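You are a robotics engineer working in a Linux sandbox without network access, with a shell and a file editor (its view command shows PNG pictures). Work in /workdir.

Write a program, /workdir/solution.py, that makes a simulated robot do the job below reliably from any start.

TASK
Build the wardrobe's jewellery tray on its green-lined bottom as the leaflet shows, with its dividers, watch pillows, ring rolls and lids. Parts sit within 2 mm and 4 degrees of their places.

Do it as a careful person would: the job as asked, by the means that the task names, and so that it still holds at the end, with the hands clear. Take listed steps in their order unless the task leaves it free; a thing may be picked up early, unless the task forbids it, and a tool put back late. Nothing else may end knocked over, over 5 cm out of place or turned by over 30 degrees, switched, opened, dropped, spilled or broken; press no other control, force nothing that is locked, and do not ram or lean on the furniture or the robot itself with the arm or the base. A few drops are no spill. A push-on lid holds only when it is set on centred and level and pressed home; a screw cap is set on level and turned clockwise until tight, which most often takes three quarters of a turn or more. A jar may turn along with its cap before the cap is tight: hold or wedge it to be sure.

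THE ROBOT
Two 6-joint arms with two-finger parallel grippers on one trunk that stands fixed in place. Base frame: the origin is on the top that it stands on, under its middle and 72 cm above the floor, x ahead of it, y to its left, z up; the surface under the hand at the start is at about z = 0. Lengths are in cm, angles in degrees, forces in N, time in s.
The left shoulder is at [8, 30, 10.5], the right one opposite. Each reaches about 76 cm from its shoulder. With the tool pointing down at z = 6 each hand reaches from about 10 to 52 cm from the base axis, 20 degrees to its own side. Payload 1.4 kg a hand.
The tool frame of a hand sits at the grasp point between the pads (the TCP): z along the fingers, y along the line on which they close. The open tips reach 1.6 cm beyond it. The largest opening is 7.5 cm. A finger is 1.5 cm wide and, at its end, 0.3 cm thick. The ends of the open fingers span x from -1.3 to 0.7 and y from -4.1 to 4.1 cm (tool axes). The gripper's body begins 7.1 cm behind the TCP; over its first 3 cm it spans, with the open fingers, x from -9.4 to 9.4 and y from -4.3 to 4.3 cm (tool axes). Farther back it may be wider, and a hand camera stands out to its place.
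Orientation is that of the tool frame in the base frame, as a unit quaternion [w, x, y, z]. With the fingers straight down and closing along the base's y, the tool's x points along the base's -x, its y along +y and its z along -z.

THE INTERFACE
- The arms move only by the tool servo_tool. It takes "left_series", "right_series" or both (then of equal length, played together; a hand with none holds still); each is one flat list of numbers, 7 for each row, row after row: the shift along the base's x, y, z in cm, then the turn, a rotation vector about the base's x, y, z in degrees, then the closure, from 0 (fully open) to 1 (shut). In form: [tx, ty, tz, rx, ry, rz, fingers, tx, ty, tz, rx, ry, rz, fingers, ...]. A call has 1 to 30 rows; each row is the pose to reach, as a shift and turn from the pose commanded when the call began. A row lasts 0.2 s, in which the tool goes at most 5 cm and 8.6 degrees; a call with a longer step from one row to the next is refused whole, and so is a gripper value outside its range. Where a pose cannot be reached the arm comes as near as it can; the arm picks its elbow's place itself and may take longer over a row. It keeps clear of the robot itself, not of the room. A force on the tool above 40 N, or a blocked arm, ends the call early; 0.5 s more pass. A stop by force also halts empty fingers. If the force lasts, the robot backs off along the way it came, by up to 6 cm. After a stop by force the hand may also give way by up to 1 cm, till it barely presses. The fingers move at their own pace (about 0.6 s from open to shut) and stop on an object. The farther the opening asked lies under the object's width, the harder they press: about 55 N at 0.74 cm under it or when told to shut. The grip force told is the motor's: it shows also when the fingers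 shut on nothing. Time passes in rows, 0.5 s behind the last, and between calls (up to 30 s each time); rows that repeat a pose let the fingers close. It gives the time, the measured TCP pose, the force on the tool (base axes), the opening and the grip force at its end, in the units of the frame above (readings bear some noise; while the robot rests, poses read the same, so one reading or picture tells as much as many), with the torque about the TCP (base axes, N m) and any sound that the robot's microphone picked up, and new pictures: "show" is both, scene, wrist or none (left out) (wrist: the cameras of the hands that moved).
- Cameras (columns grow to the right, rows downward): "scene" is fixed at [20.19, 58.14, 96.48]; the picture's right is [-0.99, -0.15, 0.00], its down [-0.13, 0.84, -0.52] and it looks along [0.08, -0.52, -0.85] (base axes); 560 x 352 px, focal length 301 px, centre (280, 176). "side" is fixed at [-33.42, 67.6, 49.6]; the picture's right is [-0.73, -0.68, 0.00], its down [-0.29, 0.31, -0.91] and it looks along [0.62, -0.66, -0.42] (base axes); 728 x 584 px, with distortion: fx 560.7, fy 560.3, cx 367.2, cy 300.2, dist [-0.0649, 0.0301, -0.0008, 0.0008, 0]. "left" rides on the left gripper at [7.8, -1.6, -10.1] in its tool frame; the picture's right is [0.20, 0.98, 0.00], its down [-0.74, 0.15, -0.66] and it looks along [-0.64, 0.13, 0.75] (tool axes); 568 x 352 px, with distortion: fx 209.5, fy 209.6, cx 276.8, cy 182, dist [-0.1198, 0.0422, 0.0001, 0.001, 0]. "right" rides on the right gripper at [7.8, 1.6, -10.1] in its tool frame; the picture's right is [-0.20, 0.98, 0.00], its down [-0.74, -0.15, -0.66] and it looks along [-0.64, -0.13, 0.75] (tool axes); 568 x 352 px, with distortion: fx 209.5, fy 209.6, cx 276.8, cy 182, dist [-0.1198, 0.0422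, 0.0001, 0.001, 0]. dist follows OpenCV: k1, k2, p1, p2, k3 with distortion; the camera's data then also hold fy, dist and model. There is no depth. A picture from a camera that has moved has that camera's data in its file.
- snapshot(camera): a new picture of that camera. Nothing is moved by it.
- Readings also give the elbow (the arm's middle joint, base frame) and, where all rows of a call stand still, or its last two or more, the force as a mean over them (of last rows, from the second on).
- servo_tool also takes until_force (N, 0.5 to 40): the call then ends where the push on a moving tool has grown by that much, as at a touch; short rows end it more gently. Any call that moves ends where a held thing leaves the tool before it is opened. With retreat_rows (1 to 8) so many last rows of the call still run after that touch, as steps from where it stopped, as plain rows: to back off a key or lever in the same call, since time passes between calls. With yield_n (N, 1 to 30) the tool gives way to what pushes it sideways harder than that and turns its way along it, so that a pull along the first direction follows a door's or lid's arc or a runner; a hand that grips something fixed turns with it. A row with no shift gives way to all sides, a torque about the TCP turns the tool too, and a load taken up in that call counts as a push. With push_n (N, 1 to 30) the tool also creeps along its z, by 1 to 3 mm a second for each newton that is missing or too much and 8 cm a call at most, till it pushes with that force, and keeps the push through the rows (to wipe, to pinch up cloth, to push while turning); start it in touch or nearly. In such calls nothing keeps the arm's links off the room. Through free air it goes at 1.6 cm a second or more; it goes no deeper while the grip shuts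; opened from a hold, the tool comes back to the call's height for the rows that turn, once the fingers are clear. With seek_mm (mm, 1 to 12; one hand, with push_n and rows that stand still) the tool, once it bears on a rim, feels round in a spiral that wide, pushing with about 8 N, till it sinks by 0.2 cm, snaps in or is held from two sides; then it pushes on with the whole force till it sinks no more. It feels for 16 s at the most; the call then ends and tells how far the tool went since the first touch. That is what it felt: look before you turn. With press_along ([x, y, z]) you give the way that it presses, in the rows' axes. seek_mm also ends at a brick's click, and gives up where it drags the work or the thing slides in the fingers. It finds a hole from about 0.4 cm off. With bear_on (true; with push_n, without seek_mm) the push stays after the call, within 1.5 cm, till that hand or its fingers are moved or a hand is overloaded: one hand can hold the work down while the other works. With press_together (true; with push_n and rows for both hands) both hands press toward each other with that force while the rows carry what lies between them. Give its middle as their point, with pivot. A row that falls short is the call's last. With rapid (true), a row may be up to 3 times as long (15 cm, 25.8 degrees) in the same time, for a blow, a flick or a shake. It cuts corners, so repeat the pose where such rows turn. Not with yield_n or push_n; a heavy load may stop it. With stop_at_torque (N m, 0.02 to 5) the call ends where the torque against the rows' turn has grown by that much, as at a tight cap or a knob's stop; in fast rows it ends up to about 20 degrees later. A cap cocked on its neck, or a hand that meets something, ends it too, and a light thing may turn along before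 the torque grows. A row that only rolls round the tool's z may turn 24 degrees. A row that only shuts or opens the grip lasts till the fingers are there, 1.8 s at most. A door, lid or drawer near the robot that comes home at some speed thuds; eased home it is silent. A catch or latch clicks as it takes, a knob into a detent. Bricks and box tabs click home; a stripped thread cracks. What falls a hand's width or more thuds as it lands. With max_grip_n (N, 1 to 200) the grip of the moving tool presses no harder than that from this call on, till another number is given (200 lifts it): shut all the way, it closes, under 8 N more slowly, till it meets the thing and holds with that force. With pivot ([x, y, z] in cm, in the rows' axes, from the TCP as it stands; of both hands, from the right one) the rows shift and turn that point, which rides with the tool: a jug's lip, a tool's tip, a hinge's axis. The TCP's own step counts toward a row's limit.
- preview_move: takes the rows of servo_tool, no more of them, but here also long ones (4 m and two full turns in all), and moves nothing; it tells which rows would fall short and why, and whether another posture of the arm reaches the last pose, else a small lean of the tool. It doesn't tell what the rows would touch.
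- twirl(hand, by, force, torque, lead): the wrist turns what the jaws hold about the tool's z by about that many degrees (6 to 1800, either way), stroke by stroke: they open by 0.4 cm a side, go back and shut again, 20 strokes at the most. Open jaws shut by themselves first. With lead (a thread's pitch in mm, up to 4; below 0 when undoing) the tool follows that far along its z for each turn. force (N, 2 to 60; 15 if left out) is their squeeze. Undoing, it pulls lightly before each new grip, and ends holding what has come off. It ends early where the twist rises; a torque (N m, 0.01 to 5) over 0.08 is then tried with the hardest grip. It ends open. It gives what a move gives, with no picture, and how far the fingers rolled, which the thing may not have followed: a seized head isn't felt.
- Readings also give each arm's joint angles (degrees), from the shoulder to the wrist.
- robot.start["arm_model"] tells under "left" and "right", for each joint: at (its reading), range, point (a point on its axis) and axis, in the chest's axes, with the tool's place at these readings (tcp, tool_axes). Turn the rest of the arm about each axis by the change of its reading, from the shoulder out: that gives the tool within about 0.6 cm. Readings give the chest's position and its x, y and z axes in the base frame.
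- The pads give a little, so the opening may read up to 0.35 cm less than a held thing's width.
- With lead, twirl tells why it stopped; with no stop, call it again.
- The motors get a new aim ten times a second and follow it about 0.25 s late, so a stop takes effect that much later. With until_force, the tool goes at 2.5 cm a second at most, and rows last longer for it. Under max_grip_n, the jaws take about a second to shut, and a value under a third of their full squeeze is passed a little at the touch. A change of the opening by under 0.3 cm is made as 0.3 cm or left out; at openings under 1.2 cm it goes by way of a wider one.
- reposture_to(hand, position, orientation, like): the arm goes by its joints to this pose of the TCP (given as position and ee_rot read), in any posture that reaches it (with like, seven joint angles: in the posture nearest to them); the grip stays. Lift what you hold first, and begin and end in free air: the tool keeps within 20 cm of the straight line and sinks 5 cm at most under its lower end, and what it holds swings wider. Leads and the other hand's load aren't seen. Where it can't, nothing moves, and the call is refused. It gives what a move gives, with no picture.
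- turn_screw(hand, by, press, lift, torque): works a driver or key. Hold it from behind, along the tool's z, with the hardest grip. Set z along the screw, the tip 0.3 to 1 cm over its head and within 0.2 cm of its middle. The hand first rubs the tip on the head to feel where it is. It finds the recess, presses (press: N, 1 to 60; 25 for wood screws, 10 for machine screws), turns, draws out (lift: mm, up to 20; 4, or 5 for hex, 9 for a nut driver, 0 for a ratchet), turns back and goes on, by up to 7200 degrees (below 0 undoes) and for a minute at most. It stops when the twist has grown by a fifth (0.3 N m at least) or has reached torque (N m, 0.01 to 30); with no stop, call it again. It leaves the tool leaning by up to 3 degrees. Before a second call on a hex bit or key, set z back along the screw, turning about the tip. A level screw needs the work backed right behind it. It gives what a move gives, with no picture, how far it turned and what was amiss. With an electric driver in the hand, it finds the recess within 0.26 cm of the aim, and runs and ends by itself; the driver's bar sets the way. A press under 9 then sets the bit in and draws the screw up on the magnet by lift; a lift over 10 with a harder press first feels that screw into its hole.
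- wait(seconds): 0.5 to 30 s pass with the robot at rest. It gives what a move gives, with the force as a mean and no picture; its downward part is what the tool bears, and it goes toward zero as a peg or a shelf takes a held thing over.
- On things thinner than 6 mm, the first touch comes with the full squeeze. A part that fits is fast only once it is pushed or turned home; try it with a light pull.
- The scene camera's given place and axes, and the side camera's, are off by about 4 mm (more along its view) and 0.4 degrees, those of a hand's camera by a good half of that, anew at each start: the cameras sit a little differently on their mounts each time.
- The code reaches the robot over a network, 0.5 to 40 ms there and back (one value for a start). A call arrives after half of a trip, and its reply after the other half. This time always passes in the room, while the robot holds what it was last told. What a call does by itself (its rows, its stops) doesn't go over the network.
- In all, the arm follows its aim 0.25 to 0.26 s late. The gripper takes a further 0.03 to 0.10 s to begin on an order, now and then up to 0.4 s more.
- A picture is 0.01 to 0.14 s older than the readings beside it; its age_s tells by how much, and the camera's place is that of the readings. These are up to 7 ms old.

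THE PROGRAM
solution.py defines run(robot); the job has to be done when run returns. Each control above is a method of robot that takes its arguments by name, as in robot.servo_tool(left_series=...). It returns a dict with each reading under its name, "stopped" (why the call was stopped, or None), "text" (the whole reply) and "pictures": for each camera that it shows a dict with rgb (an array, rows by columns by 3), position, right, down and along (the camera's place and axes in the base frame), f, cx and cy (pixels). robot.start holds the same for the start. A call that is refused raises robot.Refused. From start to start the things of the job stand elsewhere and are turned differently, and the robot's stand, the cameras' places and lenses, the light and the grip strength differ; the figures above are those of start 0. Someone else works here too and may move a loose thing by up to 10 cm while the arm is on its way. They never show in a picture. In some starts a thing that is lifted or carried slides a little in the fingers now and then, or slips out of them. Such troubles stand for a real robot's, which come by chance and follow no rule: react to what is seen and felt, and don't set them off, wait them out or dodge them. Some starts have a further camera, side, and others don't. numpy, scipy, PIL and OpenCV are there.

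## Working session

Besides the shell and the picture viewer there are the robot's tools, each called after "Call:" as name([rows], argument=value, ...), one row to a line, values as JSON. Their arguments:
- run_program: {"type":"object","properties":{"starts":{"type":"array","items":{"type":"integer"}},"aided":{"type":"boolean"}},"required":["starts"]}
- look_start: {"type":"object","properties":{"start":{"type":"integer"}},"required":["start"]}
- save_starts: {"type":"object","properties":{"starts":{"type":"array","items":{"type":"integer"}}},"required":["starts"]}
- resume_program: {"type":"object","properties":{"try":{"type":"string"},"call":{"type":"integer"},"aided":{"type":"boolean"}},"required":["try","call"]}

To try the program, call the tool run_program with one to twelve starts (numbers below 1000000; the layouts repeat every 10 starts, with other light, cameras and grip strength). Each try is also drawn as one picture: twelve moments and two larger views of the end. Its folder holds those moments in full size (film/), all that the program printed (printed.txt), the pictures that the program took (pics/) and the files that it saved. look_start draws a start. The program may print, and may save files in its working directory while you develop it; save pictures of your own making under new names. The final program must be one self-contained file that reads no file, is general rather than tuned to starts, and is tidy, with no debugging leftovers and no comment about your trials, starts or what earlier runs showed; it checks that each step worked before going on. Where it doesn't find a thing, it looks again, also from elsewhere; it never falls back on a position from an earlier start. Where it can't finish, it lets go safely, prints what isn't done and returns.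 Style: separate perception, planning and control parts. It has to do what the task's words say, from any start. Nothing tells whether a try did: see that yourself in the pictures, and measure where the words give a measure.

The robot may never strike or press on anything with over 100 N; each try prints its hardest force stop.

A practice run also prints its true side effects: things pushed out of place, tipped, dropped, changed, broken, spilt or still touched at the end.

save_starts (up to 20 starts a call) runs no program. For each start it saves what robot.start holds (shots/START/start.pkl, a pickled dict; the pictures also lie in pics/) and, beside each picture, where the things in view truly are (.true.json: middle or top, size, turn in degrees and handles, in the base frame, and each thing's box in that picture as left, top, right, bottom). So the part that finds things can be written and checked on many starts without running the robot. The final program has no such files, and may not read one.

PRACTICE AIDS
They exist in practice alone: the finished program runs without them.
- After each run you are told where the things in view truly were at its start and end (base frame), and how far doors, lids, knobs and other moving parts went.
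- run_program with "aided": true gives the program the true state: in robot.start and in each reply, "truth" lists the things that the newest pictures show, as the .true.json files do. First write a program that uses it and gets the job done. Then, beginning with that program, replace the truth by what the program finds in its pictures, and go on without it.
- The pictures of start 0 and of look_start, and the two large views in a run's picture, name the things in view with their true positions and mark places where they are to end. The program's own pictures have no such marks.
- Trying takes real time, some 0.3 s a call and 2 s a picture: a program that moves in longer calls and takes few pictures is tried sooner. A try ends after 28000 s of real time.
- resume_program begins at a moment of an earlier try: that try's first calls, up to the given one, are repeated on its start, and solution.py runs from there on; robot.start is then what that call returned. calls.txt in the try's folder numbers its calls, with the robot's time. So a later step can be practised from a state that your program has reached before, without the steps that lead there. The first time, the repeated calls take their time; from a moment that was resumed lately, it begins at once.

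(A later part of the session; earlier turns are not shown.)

```bash
cd /workdir && ls && wc -l src/*.py dev/*.py && cat src/00_head.py src/10_kit.py
```

```text
body.py
build.py
dev
exlib.py
exlib2.py
kin.py
pics
runs
shots
solution.py
src
start0
tmp
tools.py
   115 src/00_head.py
   190 src/10_kit.py
   124 src/20_arm_model.py
   221 src/30_pictures.py
   365 src/35_tracker.py
   358 src/40_finder.py
   143 src/50_planner.py
   237 src/55_route.py
    96 src/60_arm.py
   204 src/70_job.py
    61 dev/aid.py
   172 dev/core0.py
     3 dev/cp.py
     7 dev/ed.py
    40 dev/geom.py
    49 dev/hooks.py
     5 dev/lib.py
    12 dev/run_aided.py
    13 dev/run_survey.py
    18 dev/t1.py
    32 dev/t10.py
    11 dev/t11.py
    21 dev/t12.py
     7 dev/t13.py
     7 dev/t14.py
    14 dev/t15.py
    11 dev/t16.py
    14 dev/t17.py
    14 dev/t18.py
     7 dev/t19.py
    69 dev/t2.py
    12 dev/t20.py
    30 dev/t3.py
    41 dev/t4.py
    22 dev/t5.py
    26 dev/t6.py
    26 dev/t7.py
    34 dev/t8.py
    15 dev/t9.py
     7 dev/v.py
  2853 total
"""Builds the jewellery tray with two arms.

The file has four parts: models (geometry, the kit, the arms), perception (finding and
tracking things in the pictures), planning (grasps and paths) and control (the moves
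and the job). Lengths are in cm, angles in degrees, and poses are 4 x 4 matrices.
"""
import itertools
from collections import namedtuple
from functools import cache, cached_property
from types import SimpleNamespace

import cv2
import numpy as np
from scipy import ndimage
from scipy.spatial import ConvexHull
from scipy.spatial.distance import cdist
from scipy.spatial.transform import Rotation

SIDES = ('left', 'right')
X, Y, Z = range(3)
norm = np.linalg.norm


class Trouble(Exception):
    """A step did not work out."""


def other_side(side):
    return SIDES[1 - SIDES.index(side)]


# ======================================================================================
# Models: poses
# ======================================================================================

def rot(vector):
    return cv2.Rodrigues(np.radians(np.asarray(vector, float)))[0]


def rotvec(matrix):
    return Rotation.from_matrix(matrix).as_rotvec(degrees=True)


def pose(position=(0, 0, 0), rotation=np.eye(3)):
    T = np.eye(4)
    T[:3, :3], T[:3, 3] = rotation, position
    return T


def shift(x=0, y=0, z=0):
    return pose((x, y, z))


def turn(axis, angles):
    """The rotation about one axis, for one angle or for an array of them."""
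    angles = np.radians(angles)
    i, j = (axis + 1) % 3, (axis + 2) % 3
    T = np.zeros(np.shape(angles) + (4, 4))
    T[..., axis, axis] = T[..., 3, 3] = 1
    T[..., i, i] = T[..., j, j] = np.cos(angles)
    T[..., j, i] = np.sin(angles)
    T[..., i, j] = -T[..., j, i]
    return T


def flat(x, y, z, yaw):
    return shift(x, y, z) @ turn(Z, yaw)


def inv(T):
    return np.linalg.inv(T)


def apply(T, points):
    return np.asarray(points, float) @ T[:3, :3].T + T[:3, 3]


def apply_each(poses, points):
    return points @ np.swapaxes(poses[..., :3, :3], -1, -2) + poses[..., None, :3, 3]


def nudge(T, step):
    """Shifts a pose and turns it about its own origin, both in its parent's axes."""
    return pose(T[:3, 3] + step[:3], rot(step[3:]) @ T[:3, :3])


def difference(A, B):
    """The step that nudges pose B onto pose A."""
    return np.r_[A[:3, 3] - B[:3, 3], rotvec(A[:3, :3] @ B[:3, :3].T)]


def between(A, B, shares):
    """Poses on the straight way from A to B."""
    step = difference(B, A)
    return np.array([nudge(A, share * step) for share in shares])


def screws(axes, origin):
    """Turns a nudge in these axes about this origin into a twist about the base origin."""
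    return np.block([[axes, np.radians(np.cross(origin, axes.T).T)], [np.zeros((3, 3)), axes]])


def heading(T):
    return np.degrees(np.arctan2(T[1, 0], T[0, 0]))


def is_upright(T):
    return T[Z, Z] > .8


def grid(*axes):
    return np.array(list(itertools.product(*axes)), float)


HALF_TURN = turn(Z, 180)


# ======================================================================================
# Models: the kit
# ======================================================================================

TABLE, WALNUT, GREEN, PINE, RED, CREAM, BRASS, UNKNOWN = range(8)


class Solid:
    """A convex piece of one material; a smooth one has no edges but its outline."""

    def __init__(self, cloud, material, smooth=False):
        hull = ConvexHull(cloud)
        self.material, self.smooth = material, smooth
        self.cloud = hull.points[hull.vertices]
        self.planes = np.unique(hull.equations.round(5), axis=0)
        self.low, self.high = self.cloud.min(0), self.cloud.max(0)

    def distance(self, points):
        """How far points are outside a box or a wedge; below zero inside."""
        beyond = points @ self.planes[:, :3].T + self.planes[:, 3]
        return norm(np.maximum(beyond, 0), axis=-1) + np.minimum(beyond.max(-1), 0)


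def box(x, y, z, material):
    """A box from three ranges; a single number is a size about the origin."""
    return Solid(grid(*[(-r / 2, r / 2) if np.isscalar(r) else r for r in (x, y, z)]), material)


def peg(x, y, rings, material):
    angles = np.linspace(0, 2 * np.pi, 16, endpoint=False)
    return Solid([(x + r * np.cos(a), y + r * np.sin(a), z) for r, z in rings for a in angles],
                 material, smooth=True)


def cushion(size, radius, material):
    corner = np.array([v for v in grid(*[(0, .42, 1)] * 3) if v.max() == 1])
    corner = np.array(size) / 2 - radius + radius * corner / norm(corner, axis=1)[:, None]
    cloud = np.vstack([corner * signs for signs in grid(*[(-1, 1)] * 3)])
    return Solid(cloud + (0, 0, size[Z] / 2), material, smooth=True)


def between_cuts(length, cuts):
    """What is left of a length after cuts (middle, width) on both sides of its middle."""
    ends = sorted(s * middle + e * width / 2 for middle, width in cuts
                  for s in (-1, 1) for e in (-1, 1))
    ends = [-length / 2, *ends, length / 2]
    return list(zip(ends[::2], ends[1::2]))


class Shape:
    """Solids that form one thing, and fewer that bound it for the arms to keep clear of."""

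    def __init__(self, solids, bounds=None):
        self.solids = solids
        self.low = np.min([s.low for s in solids], 0)
        self.high = np.max([s.high for s in solids], 0)
        self.size, self.middle = self.high - self.low, (self.high + self.low) / 2
        self.bounds = bounds or [box(*zip(self.low, self.high), UNKNOWN)]

    def distance(self, points):
        return np.min([bound.distance(points) for bound in self.bounds], 0)

    @cached_property
    def edges(self, spacing=.3):
        """Rows of point and step along those edges that the joined boxes still have."""
        boxes = [s for s in self.solids if len(s.cloud) == 8 and s.material != UNKNOWN]
        rows = [np.zeros((0, 6))]
        for solid, axis, corner in itertools.product(boxes, range(3), grid((0, 1), (0, 1))):
            size, across = solid.high - solid.low, [(axis + 1) % 3, (axis + 2) % 3]
            if size[axis] < .2:
                continue
            count = max(2, int(size[axis] / spacing))
            step = np.eye(3)[axis] * size[axis] / count
            points = solid.low + np.outer(np.arange(count) + .5, step)
            points[:, across] += corner * size[across]
            around = np.full((4, count), -1)
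            for materials, side in zip(around, ((-1, -1), (1, -1), (1, 1), (-1, 1))):
                probe = points.copy()
                probe[:, across] += .004 * np.array(side)
                for other in boxes:
                    materials[((probe > other.low) & (probe < other.high)).all(1)] = other.material
            a, b, c, d = around
            level = ((a == b) & (c == d)) | ((a == d) & (b == c))
            rows.append(np.c_[points, np.tile(step, (count, 1))][~level & (around.min(0) < 0)])
        return np.unique(np.vstack(rows).round(4), axis=0)

    def corners(self):
        return grid(*zip(self.low, self.high))

    @cached_property
    def skin(self):
        """Points on the edges of the bounding box."""
        corners = self.corners()
        return np.vstack([np.linspace(a, b, 2 + int(norm(a - b) / 1.2))
                          for a, b in itertools.combinations(corners, 2) if (a != b).sum() == 1])


def wall(length, thickness, grooves):
    back, cut, front = -thickness / 2, thickness / 2 - .4, thickness / 2
    return [box(length, (back, cut), (0, 4.5), WALNUT)] + \
        [box(x, (cut, front), (0, 4.5), WALNUT) for x in between_cuts(length, grooves)]


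def divider(length, notch_at, whole, notched):
    return [box(length, .6, whole, PINE)] + \
        [box(x, .6, notched, PINE) for x in between_cuts(length, [(notch_at, .68)])]


SLOTS, SLOT_FLOOR = (-6.75, -2.25, 2.25, 6.75), .9


def holder(length):
    """A plate with two combs; the boards stand in them along its x."""
    rails = [sorted(s * np.array([length / 2 - 2.3, length / 2 - .8])) for s in (-1, 1)]
    teeth = between_cuts(17.5, [(y, 1) for y in SLOTS if y > 0])
    plate = box(length, 17.5, (0, .6), PINE)
    return Shape([plate] + [box(x, 17.5, (.6, .9), PINE) for x in rails]
                 + [box(x, y, (.9, 2.1), PINE) for x in rails for y in teeth],
                 bounds=[plate] + [box(x, 17.5, (.6, 2.1), PINE) for x in rails])


FLOOR, WALL_TOP, DIVIDER_TOP = .8, 5.3, 4.4     # heights in the tray's frame
PINS = grid((-8.5, 8.5), (-8.9, 8.9), (FLOOR + 1,))


def lined_bottom():
    plate, lining = box(27, 19, (0, FLOOR), WALNUT), box(23.7, 16.5, (FLOOR, FLOOR + .04), GREEN)
    pins = [peg(x, y, [(.3, FLOOR), (.3, top - .15), (.18, top)], PINE) for x, y, top in PINS]
    return Shape([plate, lining] + pins,
                 bounds=[plate] + [box(*zip(pin.low, pin.high), PINE) for pin in pins])


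BOTTOM, LONG_WALL, SHORT_WALL, LONG_DIVIDER, SHORT_DIVIDER, ROLL, PILLOW, LID = KIT = (
    'bottom', 'long wall', 'short wall', 'long divider', 'short divider', 'ring roll',
    'watch pillow', 'lid')
LONG_HOLDER, SHORT_HOLDER, LEAFLET = 'long holder', 'short holder', 'leaflet'
BOARDS = (LONG_WALL, SHORT_WALL, LONG_DIVIDER, SHORT_DIVIDER)
HELD_IN = dict(zip(BOARDS, (LONG_HOLDER, SHORT_HOLDER) * 2))

# Each origin is under the thing's middle; x is along its length and grooves face +y.
SHAPES = {kind: Shape(solids) for kind, solids in {
    LONG_WALL: wall(27, 1.2, [(12.4, 1.08), (4.2, .68)]),
    SHORT_WALL: wall(17.32, 1, [(2.9, .68)]),
    LONG_DIVIDER: divider(24.52, 4.2, (0, 1.8), (1.8, 3.6)),
    SHORT_DIVIDER: divider(17.32, 2.9, (1.8, 3.6), (0, 1.8)),
    ROLL: [cushion((7.6, 2.5, 3.2), .83, RED)],
    PILLOW: [cushion((7.2, 5, 3.8), 1.1, CREAM)],
    LID: [box(7.66, 4.95, (0, .4), WALNUT), box(8.3, 4.95, (.4, 1), WALNUT),
          peg(0, 0, [(.6, 1), (.6, 2.6)], BRASS)],
}.items()}
EASEL = [Solid([(x, y, z) for x in (-21, 21) for y, z in ((-11.75, 0), (11.75, 0), (8, 23.6),
                                                          (11.75, 23.6))], UNKNOWN)]
SHAPES.update({BOTTOM: lined_bottom(), LONG_HOLDER: holder(20), SHORT_HOLDER: holder(14),
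               LEAFLET: Shape(EASEL, EASEL)})


def marks(*groups):
    return np.vstack([np.c_[grid(*where), np.tile(normal, (len(grid(*where)), 1))]
                      for *where, normal in groups])


# Points in the grooves, notches and holes that tell which way round a board is, each with the
# normal of its face.
MARKS = {
    LONG_WALL: marks(((-12.4, -4.2, 4.2, 12.4), (.6,), (.7, 2.2, 3.8), (0, 1, 0)),
                     ((-12.4, -4.2, 4.2, 12.4), (.42,), (4.5,), (0, 0, 1)),
                     ((-8.5, 8.5), (-.1, 0, .1), (0,), (0, 0, -1))),
    SHORT_WALL: marks(((-2.9, 2.9), (.5,), (.7, 2.2, 3.8), (0, 1, 0)),
                      ((-2.9, 2.9), (.32,), (4.5,), (0, 0, 1))),
    LONG_DIVIDER: marks(*[((-4.2, 4.2), (.3 * s,), (2.4, 3), (0, s, 0)) for s in (-1, 1)]),
    SHORT_DIVIDER: marks(*[((-2.9, 2.9), (.3 * s,), (.6, 1.2), (0, s, 0)) for s in (-1, 1)]),
}


def pair(x, y, z, yaw):
    return [flat(x, y, z, yaw), flat(-x, -y, z, yaw + 180)]


# The places in the tray's frame, in the leaflet's order.
PLACES = {
    LONG_WALL: pair(0, -8.9, FLOOR, 0),
    SHORT_WALL: pair(12.4, 0, FLOOR, 90),
    LONG_DIVIDER: pair(0, -2.9, FLOOR, 0),
    SHORT_DIVIDER: pair(4.2, 0, FLOOR, 90),
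    ROLL: pair(0, -1.28, FLOOR, 0),
    PILLOW: pair(8.2, 0, FLOOR, 0),
    LID: pair(0, -5.75, DIVIDER_TOP - .4, 0),
}
```

```bash
cd /workdir && cat src/20_arm_model.py src/30_pictures.py
```

```text
# ======================================================================================
# Models: the arms
# ======================================================================================

class Chain:
    """Nominal kinematics of an arm: a turret, three pitch joints, a wrist yaw and a roll."""

    def __init__(self, start, side):
        model, joints = start['arm_model'][side], [0, 1, 3, 4, 5, 6]
        mirror = -np.sign(model['axis'][0][Z])
        sense, zero = np.array([mirror, 1, 1, 1, mirror, mirror]), np.array([0, 0, 0, 0, 90, 0])
        at = zero + sense * (np.array(model['at'])[joints] - zero)
        self.limits = np.sort(zero + sense * (np.array(model['range'])[joints].T - zero), 0).T
        chest = np.array(start['chest position'])
        points = np.array(model['point'])[joints] + chest
        self.base = points[0] * (1, 1, 0)
        turret = flat(*self.base, -at[0])
        _, shoulder, elbow, wrist, yaw_joint, _ = apply(inv(turret), points)
        along = rot((0, at[1:4].sum(), 0))[:, Z]
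        self.shoulder = shoulder * (1, 0, 1)
        self.upper = norm(elbow - shoulder)
        self.fore = rot((0, -at[1:3].sum(), 0)) @ (elbow - wrist) * (-1, 0, -1)
        self.neck = (yaw_joint - wrist) @ along
        centre = apply(turret, wrist + self.neck * along)
        self.tool = np.array(model['tool_axes']) @ (model['tcp'] + chest - centre)

    def links(self, q):
        """The frames of the six joints and of the tool, for one posture or many."""
        q = np.moveaxis(np.asarray(q, float), -1, 0)
        steps = (pose(self.base) @ turn(Z, -q[0]), pose(self.shoulder) @ turn(Y, q[1]),
                 shift(z=self.upper) @ turn(Y, q[2]), pose(self.fore) @ turn(Y, q[3]),
                 shift(z=self.neck) @ turn(X, 90 - q[4]), turn(Z, -q[5]), pose(self.tool))
        return list(itertools.accumulate(steps, np.matmul))

    def forward(self, q):
        return self.links(q)[-1]

    def inverse(self, T):
        """The elbow-up joint angles for tool poses; NaN where they are out of reach."""
        wrist = T[..., :3, 3] - T[..., :3, :3] @ self.tool - self.base
        azimuth = np.degrees(np.arctan2(wrist[..., Y], wrist[..., X]))
        R = turn(Z, -azimuth) @ T
        pitch = np.arctan2(R[..., 0, 2], R[..., 2, 2]) % (2 * np.pi)
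        out = np.hypot(wrist[..., X], wrist[..., Y]) - self.shoulder[X] - self.neck * np.sin(pitch)
        up = wrist[..., Z] - self.shoulder[Z] - self.neck * np.cos(pitch)
        a, b = self.upper, norm(self.fore)
        with np.errstate(invalid='ignore'):
            bend = np.arccos((out ** 2 + up ** 2 - a * a - b * b) / (2 * a * b))
        lift = np.arctan2(out, up) - np.arctan2(b * np.sin(bend), a + b * np.cos(bend))
        elbow = bend - np.arctan2(self.fore[X], self.fore[Z])
        yaw = np.arccos(np.clip(-R[..., 1, 2], -1, 1))
        roll = -np.arctan2(R[..., 1, 0], R[..., 1, 1])
        angles = (-np.radians(azimuth), lift, elbow, pitch - lift - elbow, yaw, roll)
        return np.degrees(np.stack(angles, -1))

    def margin(self, q):
        """How far postures are from a joint limit, or from having the wrist over the base."""
        room = np.minimum(q - self.limits[:, 0], self.limits[:, 1] - q).min(-1)
        out = self.links(q * (0, 1, 1, 1, 1, 1))[4][..., X, 3] - self.base[X]
        return np.nan_to_num(np.minimum(room, 3 * (out - 9)), nan=-90)

    def balls(self, q):
        """Centres of the balls of LINK_BALLS, for one posture or many."""
        frames = np.stack(self.links(q), -3)[..., LINK_BALLS[:, 0].astype(int), :3, :]
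        return (frames[..., :3] @ LINK_BALLS[:, 1:4, None])[..., 0] + frames[..., 3]


def row_of_balls(link, start, end, radius, count):
    return np.c_[np.full(count, link), np.linspace(start, end, count), np.full(count, radius)]


# Balls that enclose an arm behind its fingers: link, centre in that link's frame, radius.
LINK_BALLS = np.vstack([
    row_of_balls(0, (0, 0, 2.5), (1, 0, 9), 5.3, 3),
    row_of_balls(1, (0, 0, 4), (0, 0, 20), 4.2, 5),
    row_of_balls(2, (0, 0, 0), (-5, 0, 3), 5.5, 2),
    row_of_balls(2, (-6, 0, 7), (-6, 0, 21), 3.8, 5),
    row_of_balls(3, (0, 0, 0), (0, 0, 7), 5, 3),
    row_of_balls(4, (-6, 0, 0), (0, 0, 3), 4.6, 2),
    row_of_balls(6, (-6.5, -2.2, -10), (-6.5, 2.2, -10), 3.4, 2),
    row_of_balls(6, (-2.5, -2.2, -10), (-2.5, 2.2, -10), 3.4, 2),
    row_of_balls(6, (1.5, 0, -12), (5, 0, -12), 2.2, 2),
    row_of_balls(6, (8, 0, -11), (8, 0, -11), 3.4, 1),
])
BALL_RADII = LINK_BALLS[:, 4]
MAST_BALLS = np.vstack([(0, 0, 2, 6), row_of_balls(0, (0, 0, 7), (-12, 0, 48), 4, 10)[:, 1:]])

# Cuts through a finger in the tool frame: z, least x, greatest x, thickness.
FINGER_CUTS = ((1.55, -.8, .6, .22), (-2, -3.3, .9, .6), (-5.5, -5, 1.2, 2.4),
               (-7.3, -5.5, 1.2, 2.4))
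FINGERTIP = FINGER_CUTS[0][0]
FULL_OPENING = 7.5
RAISED = np.array([0, -22, 98, 72, 90, 0.])     # a posture with the hand high and drawn in


def finger_points(opening):
    """Points on the outline of both fingers, in the tool frame."""
    points = []
    for a, b in zip(FINGER_CUTS, FINGER_CUTS[1:-1]):
        for z, low, high, thickness in np.linspace(a, b, 4, endpoint=False):
            outer = opening / 2 + thickness
            across = np.linspace(low, high, 2 + int((high - low) / .8))
            points.append(grid(across, (-outer, outer), (z,)))
    return np.vstack(points)


def gripper_shape(side, opening, grow=.25):
    """What the gripper hides from a camera, drawn slightly too large."""
    mirror = 1 if side == 'left' else -1
    solids = [Solid([(x, sign * (opening / 2 + y), z + grow) for z, low, high, thickness in cuts
                     for x in (low - grow, high + grow) for y in (-.6 * grow, thickness + grow)],
                    UNKNOWN)
              for sign in (-1, 1) for cuts in zip(FINGER_CUTS, FINGER_CUTS[1:])]
    rack = mirror * (opening / 2 + np.array([-3.8, 2]))
    solids.append(Solid(grid((-1.5, .7), rack, (-8, -6.1)), UNKNOWN))
    solids.append(Solid(grid((-9, .1), (-5.8 * mirror, 5.4 * mirror), (-14, -6.9)), UNKNOWN))
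    return Shape(solids)


def read_pose(reply, side):
    w, x, y, z = reply[side + '_ee_rot']
    return pose(reply[side + '_position'], Rotation.from_quat((x, y, z, w)).as_matrix())


# ======================================================================================
# Perception: pictures
# ======================================================================================

# Colours as shares of the bare table's: brightness L, warmth R - B and tint R + B - 2 G.
# Each row: mean and spread of L; then, for warmth and tint, value at L = 0, slope and spread.
COLOURS = np.array([
    (.9, .25, .03, -.02, .05, 0, 0, .016),            # TABLE
    (.41, .2, .222, .05, .055, -.012, .127, .022),    # WALNUT
    (.5, .13, -.036, 0, .035, -.09, -.25, .04),       # GREEN
    (.7, .3, .28, .183, .06, -.071, .015, .025),      # PINE
    (.39, .16, .255, .353, .07, .325, .434, .08),     # RED
    (.96, .3, .105, .157, .032, -.032, -.005, .016),  # CREAM
    (.6, .35, .377, .359, .08, -.053, -.204, .04),    # BRASS
    (.18, .13, .035, 0, .035, 0, .02, .018),          # UNKNOWN, mostly the gripper's black
], np.float32)


def material_odds(light, warmth, tint):
    odds = np.dstack([np.exp(-.5 * (((light - l0) / ls) ** 2 + ((warmth - w0 - w1 * light) / ws) ** 2
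                                    + ((tint - t0 - t1 * light) / ts) ** 2)) / (ls * ws * ts)
                      for l0, ls, w0, w1, ws, t0, t1, ts in COLOURS])
    return odds / (odds.sum(2, keepdims=True) + 5)


def sample(image, uv):
    """The image's channels at pixel positions of shape (rows, columns, 2)."""
    parts = [cv2.remap(np.ascontiguousarray(image[..., i:i + 4]), uv.astype(np.float32), None,
                       cv2.INTER_LINEAR, borderMode=cv2.BORDER_REPLICATE)
             for i in range(0, image.shape[2], 4)]
    return np.dstack(parts)


def camera_pose(picture):
    u, _, v = np.linalg.svd(np.array([picture['right'], picture['down'], picture['along']]).T)
    return pose(picture['position'], u @ v)


class View:
    """A picture with its lens, its pose and, for each pixel, the odds of each material."""

    def __init__(self, picture, whites):
        self.rgb = picture['rgb'].astype(np.float32)
        self.size = np.array(self.rgb.shape[1::-1])
        self.pose = camera_pose(picture)
        self.focal = np.array([picture['f'], picture.get('fy', picture['f'])], float)
        self.centre = np.array([picture['cx'], picture['cy']]) - .5
        self.distortion = np.array(picture.get('dist', np.zeros(5)), float)
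        smooth = cv2.GaussianBlur(self.rgb, (0, 0), .6)
        red, green, blue = cv2.split(smooth / self.table_colour(smooth, whites))
        self.warmth = red - blue
        self.materials = material_odds((red + green + blue) / 3, self.warmth, red + blue - 2 * green)

    def table_colour(self, image, whites):
        """The bare table's colour: the bluest common grey where the table should be. Its hue
        is pooled with that in the camera's earlier pictures, to which it is added."""
        uv, depth = self.project(grid(np.arange(3, 55, 1.), np.arange(-55, 55, 1.), (0,)))
        u, v = uv[self.inside(uv) & (depth > 1)].astype(int).T
        seen = image[v, u]
        hue = seen / (seen.mean(1, keepdims=True) + 1)
        grey = (seen.mean(1) > 100) & (np.abs(hue - 1) < .11).all(1)
        if grey.sum() > 60:
            warmth = hue[grey, 0] - hue[grey, 2]
            whites.append(np.median(seen[grey][warmth < np.percentile(warmth, 20) + .04], 0))
        known = np.array(whites or [(180, 180, 180)], np.float32)
        return np.median(known / known.mean(1, keepdims=True), 0) * known[-1].mean()

    def project(self, points):
        local = (points - self.pose[:3, 3]) @ self.pose[:3, :3]
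        x, y = np.moveaxis(np.clip(local[..., :2] / np.maximum(local[..., 2:], 1e-3), -3, 3), -1, 0)
        k1, k2, p1, p2, k3 = self.distortion
        r = x * x + y * y
        gain = 1 + r * (k1 + r * (k2 + r * k3))
        bent = np.stack([x * gain + 2 * p1 * x * y + p2 * (r + 2 * x * x),
                         y * gain + 2 * p2 * x * y + p1 * (r + 2 * y * y)], -1)
        return bent * self.focal + self.centre, local[..., 2]

    def rays(self, uv):
        """The rays through pixels, each as long as one unit of depth."""
        lens = np.array([[self.focal[0], 0, self.centre[0]], [0, self.focal[1], self.centre[1]],
                         [0, 0, 1]])
        xy = cv2.undistortPointsIter(np.ascontiguousarray(uv, float).reshape(-1, 1, 2), lens,
                                     self.distortion, None, None, (3, 20, 1e-7)).reshape(-1, 2)
        return np.c_[xy, np.ones(len(xy))] @ self.pose[:3, :3].T

    def slopes(self, edges):
        """How far edge points move across their edges, in pixels, for a cm along each base axis."""
        return np.stack([((self.project(edges.point + d)[0] - edges.uv) * edges.across).sum(1)
                         for d in 1e-3 * np.eye(3)], 1) / 1e-3

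    def inside(self, uv, border=1):
        return ((uv > border) & (uv < self.size - 1 - border)).all(-1)

    def pixels(self, stride):
        """The middles of the squares of a grid over the picture."""
        v, u = np.mgrid[:self.size[1]:stride, :self.size[0]:stride]
        return np.dstack([u, v]) + (stride - 1) / 2

    def hide(self, scene, stride=6):
        """Marks the pixels that the things of a scene cover, and some around them."""
        uv = self.pixels(stride)
        covered = cast(self.pose[:3, 3], self.rays(uv), scene)[2].reshape(uv.shape[:2]) >= 0
        self.clear = ~ndimage.binary_dilation(covered).repeat(stride, 0).repeat(stride, 1)

    def shows(self, points):
        """Whether points are in the picture and not hidden."""
        uv, depth = self.project(points)
        u, v = np.moveaxis(np.clip(uv, 0, self.size - 1).astype(int), -1, 0)
        return self.inside(uv) & (depth > 2) & self.clear[v, u]


# What a camera may see: placed shapes, and balls (x, y, z, radius) that only hide things.
Scene = namedtuple('Scene', 'things balls')


def alone(shape, T):
    return Scene([(shape, T)], np.zeros((0, 4)))


def cast(origin, rays, scene):
    """What rays meet first: depth, index of the thing, material and normal."""
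    count = len(rays)
    depth, normal = np.full(count, 1e4), np.zeros((count, 3))
    thing, material = np.full(count, -1), np.full(count, -1)
    for index, (shape, T) in enumerate(scene.things):
        start, local = apply(inv(T), origin), rays @ T[:3, :3] + 1e-9
        a, b = (shape.low - start) / local, (shape.high - start) / local
        enter, leave = np.minimum(a, b).max(1), np.maximum(a, b).min(1)
        near = np.flatnonzero((enter < leave) & (leave > 0) & (enter < depth))
        for solid in shape.solids if len(near) else ():
            slope = local[near] @ solid.planes[:, :3].T + 1e-12
            reach = -(solid.planes[:, :3] @ start + solid.planes[:, 3]) / slope
            entries = np.where(slope < 0, reach, -1e9)
            enter, leave = entries.max(1), np.where(slope > 0, reach, 1e9).min(1)
            met = (enter < leave) & (enter > 0) & (enter < depth[near])
            hit = near[met]
            depth[hit], thing[hit], material[hit] = enter[met], index, solid.material
            normal[hit] = 0 if solid.smooth else \
                solid.planes[entries[met].argmax(1), :3] @ T[:3, :3].T
    centres, lengths = scene.balls[:, :3] - origin, (rays ** 2).sum(1)[:, None]
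    closest = rays @ centres.T / lengths
    within = (centres ** 2).sum(1) - closest ** 2 * lengths < scene.balls[:, 3] ** 2
    hidden = (within & (closest > 0) & (closest < depth[:, None])).any(1)
    depth[hidden], thing[hidden], material[hidden] = 0, -1, UNKNOWN
    return depth, thing, material, normal


def outline(view, shape, T):
    """Rows of point, step and smoothness along a thing's edges and curved outlines."""
    rows = [np.c_[shape.edges, np.zeros(len(shape.edges))]]
    for solid in shape.solids:
        seen = apply(inv(view.pose) @ T, solid.cloud) if solid.smooth else None
        if seen is not None and seen[:, Z].min() > 1:
            order = cv2.convexHull((seen[:, :2] / seen[:, 2:]).astype(np.float32),
                                   returnPoints=False)[:, 0]
            for a, b in zip(solid.cloud[order], solid.cloud[np.roll(order, -1)]):
                count = max(1, int(norm(b - a) / .3))
                step = (b - a) / count
                rows.append(np.c_[a + np.outer(np.arange(count) + .5, step),
                                  np.tile([*step, 1], (count, 1))])
    return np.vstack(rows)


def expected_edges(view, scene, count):
    """The edge points of the scene's first things that should show in a view."""
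    rows = [np.zeros((0, 10))]
    for index, (shape, T) in enumerate(scene.things[:count]):
        edge = outline(view, shape, T)
        points = apply(T, edge[:, :3])
        uv, depth = view.project(points)
        step = 10 * (view.project(points + .1 * edge[:, 3:6] @ T[:3, :3].T)[0] - uv)
        length = norm(step, axis=1) + 1e-9
        thinned = np.diff(np.floor(np.cumsum(np.minimum(length / 3, 1))), prepend=0) > 0
        keep = (depth > 2) & view.inside(uv, 4) & (length > .2) & thinned
        rows.append(np.c_[np.full(len(uv), index), points, uv, step[:, ::-1] * (-1, 1)
                          / length[:, None], depth, edge[:, 6]][keep])
    rows = np.vstack(rows)
    if not len(rows):
        return None
    owner, uv, across, depth = rows[:, 0].astype(int), rows[:, 4:6], rows[:, 6:8], rows[:, 8]
    probes = uv[:, None] + np.array([-2.2, -.3, .3, 2.2])[:, None] * across[:, None]
    met, thing, material, normal = [a.reshape(len(rows), 4, *a.shape[1:]) for a in
                                    cast(view.pose[:3, 3], view.rays(probes), scene)]
    slack = np.where(rows[:, 9] > 0, 1.2, .15 + .012 * depth)
    own = ((thing == owner[:, None]) & (np.abs(met - depth[:, None]) < slack[:, None]))[:, 1:3]
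    alike = (np.diff(material) == 0) & (np.abs(np.diff(normal, axis=1)).sum(2) < .3)
    shows = own.any(1) & (met[:, 1:3].min(1) > depth - slack) & ~alike[:, 1] \
        & (material != UNKNOWN).all(1)
    lit = (normal[:, ::3, Z] > .7) & (thing[:, ::3] == owner[:, None])
    same = material[:, 0] == material[:, 3]
    worth = np.where(alike[:, 0] & alike[:, 2], 1, .15) * np.where(same & ~lit.any(1), .15, 1) \
        * np.where(rows[:, 3] < .45, .15, 1)
    edges = dict(owner=owner, point=rows[:, 1:4], uv=uv, across=across, depth=depth, worth=worth,
                 material=material[:, ::3], brighter=same * np.diff(lit.astype(int))[:, 0])
    return SimpleNamespace(**{k: v[shows] for k, v in edges.items()}) if shows.any() else None


def edge_scores(view, edges, reach):
    """Looks across each expected edge in steps of half a pixel. Gives for each step how well
    the picture shows this edge there (0 to 1), and the exact offset at which it does."""
    half = int(2 * reach) + 4
    offsets = np.arange(-half, half + 1) / 2
    line = edges.uv[:, None] + offsets[:, None] * edges.across[:, None]
    along = (edges.across[:, ::-1] * (1, -1))[:, None]
    profile = sum(sample(view.rgb, line + d * along) for d in (-1, 0, 1)) / 3
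    slope = norm(profile[:, 3:-1] - profile[:, 1:-3] + .7 * (profile[:, 4:] - profile[:, :-4]),
                 axis=2) / 2.4
    a, b, c = slope[:, 1:-3], slope[:, 2:-2], slope[:, 3:-1]
    odds, rows = sample(view.materials, line), np.arange(len(line))
    before, after = (np.where(this[:, None] >= 0, odds[rows, :, this], 1 - odds[rows, :, other])
                     for this, other in (edges.material.T, edges.material.T[::-1]))
    light = profile.sum(2) + 1
    contrast = (light[:, 8:] - light[:, :-8]) / (light[:, 8:] + light[:, :-8])
    score = ((b >= a) & (b > c) & (b > 3.5)) * b / (b + 12) \
        * (.08 + before[:, :-8]) * (.08 + after[:, 8:]) \
        * np.where(contrast * edges.brighter[:, None] < 0, .15, 1)
    peak = np.clip(.25 * (a - c) / np.minimum(a - 2 * b + c, -1e-6), -.5, .5)
    exact = offsets[4:-4] + peak + .39 * contrast       # blur moves edges to their dark side
    return np.minimum(1, score / .3), exact
```

```bash
cd /workdir && cat src/35_tracker.py
```

```text
# ======================================================================================
# Perception: tracking the things, the hands and the cameras in one Kalman filter
# ======================================================================================

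class Frame:
    """A pose that is estimated relative to its parent's."""

    def __init__(self, tracker, value, spread, parent=None):
        self.value, self.parent = value, parent
        self.slot = tracker.enrol(self, spread)

    def moved(self, value, step):
        return nudge(value, step)

    @property
    def pose(self):
        return self.parent.pose @ self.value if self.parent else self.value

    def jacobian(self, size):
        """The frame's twist about the base origin for a change of each state."""
        J = self.parent.jacobian(size) if self.parent else np.zeros((6, size))
        axes = self.parent.pose[:3, :3] if self.parent else np.eye(3)
        J[:, self.slot] += screws(axes, self.pose[:3, 3])
        return J


class Body(Frame):
    """A thing in the room."""

    def __init__(self, tracker, kind):
        super().__init__(tracker, np.eye(4), np.zeros(6))
        self.kind, self.shape = kind, SHAPES[kind]
        self.known, self.place = False, None
        self.evidence = np.zeros(4)     # for each way round that a board may be

    @property
    def middle(self):
        return apply(self.pose, self.shape.middle)


class Hand(Frame):
    """Where a tool truly is: the motors' readings, corrected by errors that are estimated."""
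    BASE, OFFSET, SAG, PLAY = slice(0, 6), slice(6, 12), slice(12, 15), slice(15, 21)
    PLAY_SPREAD = np.array([.13, .07, .07, .08, .1, .12])

    def __init__(self, tracker, start, side):
        spread = np.r_[1, 1, .4, .8, .8, .8, [2] * 6, [.6] * 3, self.PLAY_SPREAD]
        super().__init__(tracker, np.zeros(len(spread)), spread)
        self.side, self.chain = side, Chain(start, side)
        self.joints = self.chain.inverse(read_pose(start, side))
        self.opening = start[side + '_gripper_width']

    def moved(self, value, step):
        return value + step

    def levers(self, q):
        """How far the hand's weight is out from each pitch joint, in arm lengths."""
        links = self.chain.links(q * (0, 1, 1, 1, 1, 1))
        weight = links[5][..., X, 3] + 3 * links[5][..., X, Z]
        return np.stack([weight - link[..., X, 3] for link in links[1:4]], -1) / 30

    def bend(self, q):
        """How far the joints lie from their readings, but for their play."""
        return self.value[self.OFFSET] + (self.value[self.SAG] * self.levers(q)) @ np.eye(6)[1:4]

    def stand(self):
        """How the whole arm is displaced."""
        return nudge(pose(self.chain.base), self.value[self.BASE]) @ pose(-self.chain.base)

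    def true_joints(self):
        return self.joints + self.bend(self.joints) + self.value[self.PLAY]

    @property
    def pose(self):
        return self.stand() @ self.chain.forward(self.true_joints())

    def readings_for(self, poses):
        """The joint readings at which the tool truly has these poses."""
        q = self.chain.inverse(inv(self.stand()) @ poses)
        return q - self.bend(q - self.value[self.OFFSET])

    def pose_at(self, q):
        """The true tool pose at joint readings."""
        return self.stand() @ self.chain.forward(q + self.bend(q))

    def balls_at(self, q):
        return apply(self.stand(), self.chain.balls(q + self.bend(q)))

    def jacobian(self, size):
        links = self.stand() @ np.array(self.chain.links(self.true_joints())[:6])
        axes = links[range(6), :3, (Z, Y, Y, Y, X, Z)] * np.array([-1, 1, 1, 1, -1, -1])[:, None]
        joints = np.c_[np.radians(np.cross(links[:, :3, 3], axes)), axes].T
        J = np.zeros((6, size))
        J[:, self.slot] = np.c_[screws(np.eye(3), links[0, :3, 3]), joints,
                                joints[:, 1:4] * self.levers(self.joints), joints]
        return J


class Support(namedtuple('Support', 'expected share expected_along share_along')):
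    """How many edge points of a body a view should show and the share that it does; and the
    same for those points that tell where it is along its length."""

    @property
    def poor(self):
        return self.share < .35 or self.expected_along > 8 and self.share_along < .2


def support_of(edges, index, axis):
    worth = edges.worth * (edges.owner == index)
    along = worth * ((edges.slopes @ axis) ** 2 > .3 * (edges.slopes ** 2).sum(1))
    return Support(*[v for w in (worth, along) for v in (w.sum(), w @ edges.met / (w.sum() + 1e-9))])


def best_shift(scores, start, basis, rng):
    """The mix of the basis' columns, each with a unit prior, that moves edge points from
    their start offsets onto the best scores. Narrows down a cloud of random mixes."""
    rows, middle = np.arange(len(scores))[:, None], scores.shape[1] // 2
    cloud = 1.4 * rng.normal(size=(basis.shape[1], 1500))
    sizes = norm(basis, axis=0) / np.sqrt(len(scores)) + 1e-6
    for blur in np.geomspace(max(1, .3 * norm(sizes)), .8, 4):
        width = int(6 * blur)
        bell = np.exp(-.5 * (np.arange(-width, width + 1) / (2 * blur)) ** 2)
        smooth = ndimage.grey_dilation(np.log(scores + 1e-3), structure=np.log(bell)[None])
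        where = np.rint(middle + 2 * (start[:, None] + basis @ cloud)).astype(int)
        merit = np.exp(smooth)[rows, np.clip(where, 0, 2 * middle)].sum(0) \
            / np.sqrt(len(scores)) - .15 * (cloud ** 2).sum(0)
        elite = cloud[:, np.argsort(-merit)[:30]]
        spread = np.minimum(.6, .7 * blur / sizes)[:, None]
        cloud = np.c_[elite, np.tile(elite, 20) + spread * rng.normal(size=(len(elite), 600))]
    return elite[:, 0]


class Tracker:
    """Fits the models of all things to the edges in each new picture."""

    def __init__(self, start):
        self.covariance, self.frames = np.zeros((0, 0)), []
        self.stock = [Body(self, kind) for kind in SHAPES for _ in range(1 + (kind in PLACES))]
        self.hands = {side: Hand(self, start, side) for side in SIDES}
        self.cameras, self.lenses, self.whites = {}, {}, {}
        for name, picture in start['pictures'].items():
            if name in SIDES:
                mount = inv(read_pose(start, name)) @ camera_pose(picture)
                self.cameras[name] = Frame(self, mount, [.2] * 3 + [.25] * 3, self.hands[name])
                lens = self.lenses[name] = View(picture, [])
                lens.pose = np.eye(4)
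                lens.hide(alone(gripper_shape(name, FULL_OPENING), inv(mount)))
            else:
                self.cameras[name] = Frame(self, camera_pose(picture), [.5] * 3 + [.35] * 3)

    @property
    def size(self):
        return len(self.covariance)

    @property
    def bodies(self):
        """The things whose places are known."""
        return [body for body in self.stock if body.known and getattr(body.parent, 'known', True)]

    def all(self, kind):
        return [body for body in self.bodies if body.kind == kind]

    @property
    def tray(self):
        return next(body for body in self.stock if body.kind == BOTTOM)

    def held_by(self, side):
        return next((body for body in self.bodies if body.parent is self.hands[side]), None)

    def lost(self, *kinds):
        return [body for body in self.stock if body.kind in kinds and not body.known]

    def enrol(self, frame, spread):
        slot = slice(self.size, self.size + len(spread))
        self.frames.append(frame)
        self.covariance = np.pad(self.covariance, (0, len(spread)))
        self.loosen(slot, spread)
        return slot

    def loosen(self, slot, spread):
        """Adds doubt to some states."""
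        self.covariance[slot, slot] += np.diag(np.square(spread, dtype=float))

    def forget(self, slot, spread):
        """Drops all that was known of some states."""
        self.covariance[slot, :] = self.covariance[:, slot] = 0
        self.loosen(slot, spread)

    def put(self, body, value, spread, parent=None):
        """Starts anew from a guess at a body's pose."""
        body.value, body.parent, body.known, body.evidence = value, parent, True, np.zeros(4)
        self.forget(body.slot, spread)

    def lose(self, body):
        """Takes a body as gone from where it was."""
        body.value, body.parent, body.place, body.known = body.pose, None, None, False

    def attach(self, body, parent, spread):
        """Lets a body move with another frame from now on, or with none."""
        old, T = body.jacobian(self.size), body.pose
        body.parent, body.value = parent, inv(parent.pose) @ T if parent else T
        carried = body.jacobian(self.size)
        own = carried[:, body.slot].copy()
        carried[:, body.slot] = 0
        change = np.eye(self.size)
        change[body.slot] = np.linalg.solve(own, old - carried)
        self.covariance = change @ self.covariance @ change.T
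        self.loosen(body.slot, spread)

    def let_slip(self, body, amount):
        """Adds the doubt that a held part has slid along the pads or swung between them."""
        ways = np.c_[np.eye(6)[:, (X, Z)], 6 * np.r_[np.radians(np.cross((0, 1, 0), body.value[:3, 3])),
                                                     0, 1, 0]]
        self.covariance[body.slot, body.slot] += amount ** 2 * ways @ ways.T

    def follow(self, reply, loaded=False):
        """Takes in the readings after a move."""
        self.assume({side: (hand.chain.inverse(read_pose(reply, side)), reply[side + '_gripper_width'])
                     for side, hand in self.hands.items()}, loaded)

    def stance(self):
        return {side: (hand.joints, hand.opening) for side, hand in self.hands.items()}

    def assume(self, stance, loaded=False):
        """Sets the joints and openings of both hands; each move adds doubt."""
        for side, hand in self.hands.items():
            travel = np.abs(stance[side][0] - hand.joints).max()
            hand.joints, hand.opening = stance[side]
            if travel > .1:
                offset, play = (slice(hand.slot.start + part.start, hand.slot.start + part.stop)
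                                for part in (hand.OFFSET, hand.PLAY))
                self.loosen(offset, np.full(6, .012 * np.sqrt(travel)))
                self.forget(play, hand.PLAY_SPREAD * (2.5 if loaded else 1))
                hand.value[hand.PLAY] = 0

    def relative_rows(self, body, other, points, directions):
        """How points of a body move along directions against another frame, for each state."""
        J = body.jacobian(self.size) - (other.jacobian(self.size) if other else 0)
        return np.c_[directions, np.radians(np.cross(points, directions))] @ J

    def constrain(self, body, other, points, axis, level, spread):
        """Takes in that points of a body lie at a level on an axis of another frame."""
        frame = other.pose if other else np.eye(4)
        points = apply(body.pose, points)
        J = self.relative_rows(body, other, points, np.tile(frame[:3, axis], (len(points), 1)))
        error = apply(inv(frame), points)[:, axis] - level
        gain = self.covariance @ J.T @ inv(J @ self.covariance @ J.T + spread ** 2 * np.eye(len(J)))
        self.set_state(self.state(), -gain @ error)
        self.covariance -= gain @ J @ self.covariance

    def state(self):
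        return [frame.value for frame in self.frames]

    def set_state(self, state, step):
        for frame, value in zip(self.frames, state):
            frame.value = frame.moved(value, step[frame.slot])

    def scene(self, camera, bodies):
        """Some bodies, then the robot as it stands."""
        things, balls = [(body.shape, body.pose) for body in bodies], []
        for side, hand in self.hands.items():
            things.append((gripper_shape(side, hand.opening), hand.pose))
            arm = np.c_[hand.balls_at(hand.joints), BALL_RADII]
            balls.append(arm[LINK_BALLS[:, 0] < 3] if side == camera else arm)
        return Scene(things, np.vstack(balls + [MAST_BALLS]))

    def view(self, camera, picture):
        view = View(picture, self.whites.setdefault(camera, []))
        view.camera, view.pose = camera, self.cameras[camera].pose
        view.stance, view.robot = self.stance(), self.scene(camera, ())
        view.hide(view.robot)
        return view

    def linearise(self, view):
        """The edges to expect in a view, and how each state would move them, in pixels."""
        camera = self.cameras[view.camera]
        view.pose = camera.pose
        edges = expected_edges(view, self.scene(view.camera, self.bodies), len(self.bodies))
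        if edges is None:
            return None, None
        edges.slopes, J = view.slopes(edges), np.zeros((len(edges.uv), self.size))
        for index, body in enumerate(self.bodies):
            if (own := edges.owner == index).any():
                J[own] = self.relative_rows(body, camera, edges.point[own], edges.slopes[own])
        return edges, J

    def search(self, view):
        """A first step for a view: the camera and then each doubtful body is tried in many
        poses, and takes the one that meets the most edges."""
        step, rng = np.zeros(self.size), np.random.default_rng(0)
        edges, J = self.linearise(view)
        if edges is None:
            return step
        doubt = np.sqrt(np.maximum(((J @ self.covariance) * J).sum(1), 0))
        reach = int(np.clip(3 * np.percentile(doubt, 98), 3, 40))
        scores = edge_scores(view, edges, reach)[0].astype(np.float32)
        camera = self.cameras[view.camera]
        frames = [camera.parent] * bool(camera.parent) + [camera]
        groups = [(np.r_[tuple(f.slot for f in frames)], edges.worth > .5)]
        groups += [(np.r_[body.slot], (edges.worth > .5) & (edges.owner == index))
                   for index, body in enumerate(self.bodies)]
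        for states, rows in groups:
            values, vectors = np.linalg.eigh(self.covariance[np.ix_(states, states)])
            root = vectors * np.sqrt(np.maximum(values, 0))
            if rows.sum() < 6:
                continue
            u, sizes, v = np.linalg.svd(J[rows][:, states] @ root, full_matrices=False)
            if norm(sizes) / np.sqrt(rows.sum()) > 1:
                best = best_shift(scores[rows], J[rows] @ step, (u * sizes)[:, :6], rng)
                step[states] += root @ v[:6].T @ best
        return step

    def observe(self, view):
        """Fits everything to a view. Tells for each body how many edge points should show
        and what share of them does."""
        for body in self.bodies:
            self.loosen(body.slot, [.004] * 3 + [.02] * 3)
        state, prior, step = self.state(), self.covariance, self.search(view)
        support = {body: Support(0, 0, 0, 0) for body in self.bodies}
        for reach in (4, 2.5, 2):
            self.set_state(state, step)
            edges, J = self.linearise(view)
            if edges is None:
                self.set_state(state, 0 * step)
                return support
            scores, exact = edge_scores(view, edges, reach)
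            best = np.arange(len(J)), (scores * np.exp(-.8 * (exact / reach) ** 2)).argmax(1)
            trust, target = scores[best], exact[best] + J @ step
            believed = np.array([reach > 2 or s.share > .35 for s in support.values()])[edges.owner]
            weight = trust * edges.worth * believed / (1 if view.camera in SIDES else 6)
            for tolerance in np.geomspace(.7 * reach, .7, 4):
                weighted = J.T * (weight / (1 + ((J @ step - target) / tolerance) ** 2) ** 2)
                gain = np.linalg.solve(np.eye(self.size) + prior @ (weighted @ J), prior)
                step = gain @ (weighted @ target)
            edges.met = np.minimum(1, 2 * trust) * np.exp(-.5 * (J @ step - target) ** 2)
            support = {body: support_of(edges, index, body.pose[:3, X])
                       for index, body in enumerate(self.bodies)}
        self.set_state(state, step)
        self.covariance = (gain + gain.T) / 2
        for body, seen in support.items():
            if body.parent is None and body.kind != BOTTOM and seen.expected > 5:
                self.loosen(body.slot, max(0, .75 - seen.share) * np.array([.6, .6, 0, 0, 0, 3]))
        view.pose, view.edges = self.cameras[view.camera].pose, edges
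        return support

    def review(self, views):
        """Fits everything to earlier views, those that show the most first."""
        now = self.stance()

        def worth(view):
            self.assume(view.stance)
            edges = self.linearise(view)[0]
            return view.camera not in SIDES, 0 if edges is None else edges.worth.sum()

        kept = self.covariance.copy()
        order = sorted(views, key=worth, reverse=True)
        self.covariance = kept
        for view in order:
            self.assume(view.stance)
            self.observe(view)
            view.robot = self.scene(view.camera, ())
            view.hide(view.robot)
        self.assume(now)
```

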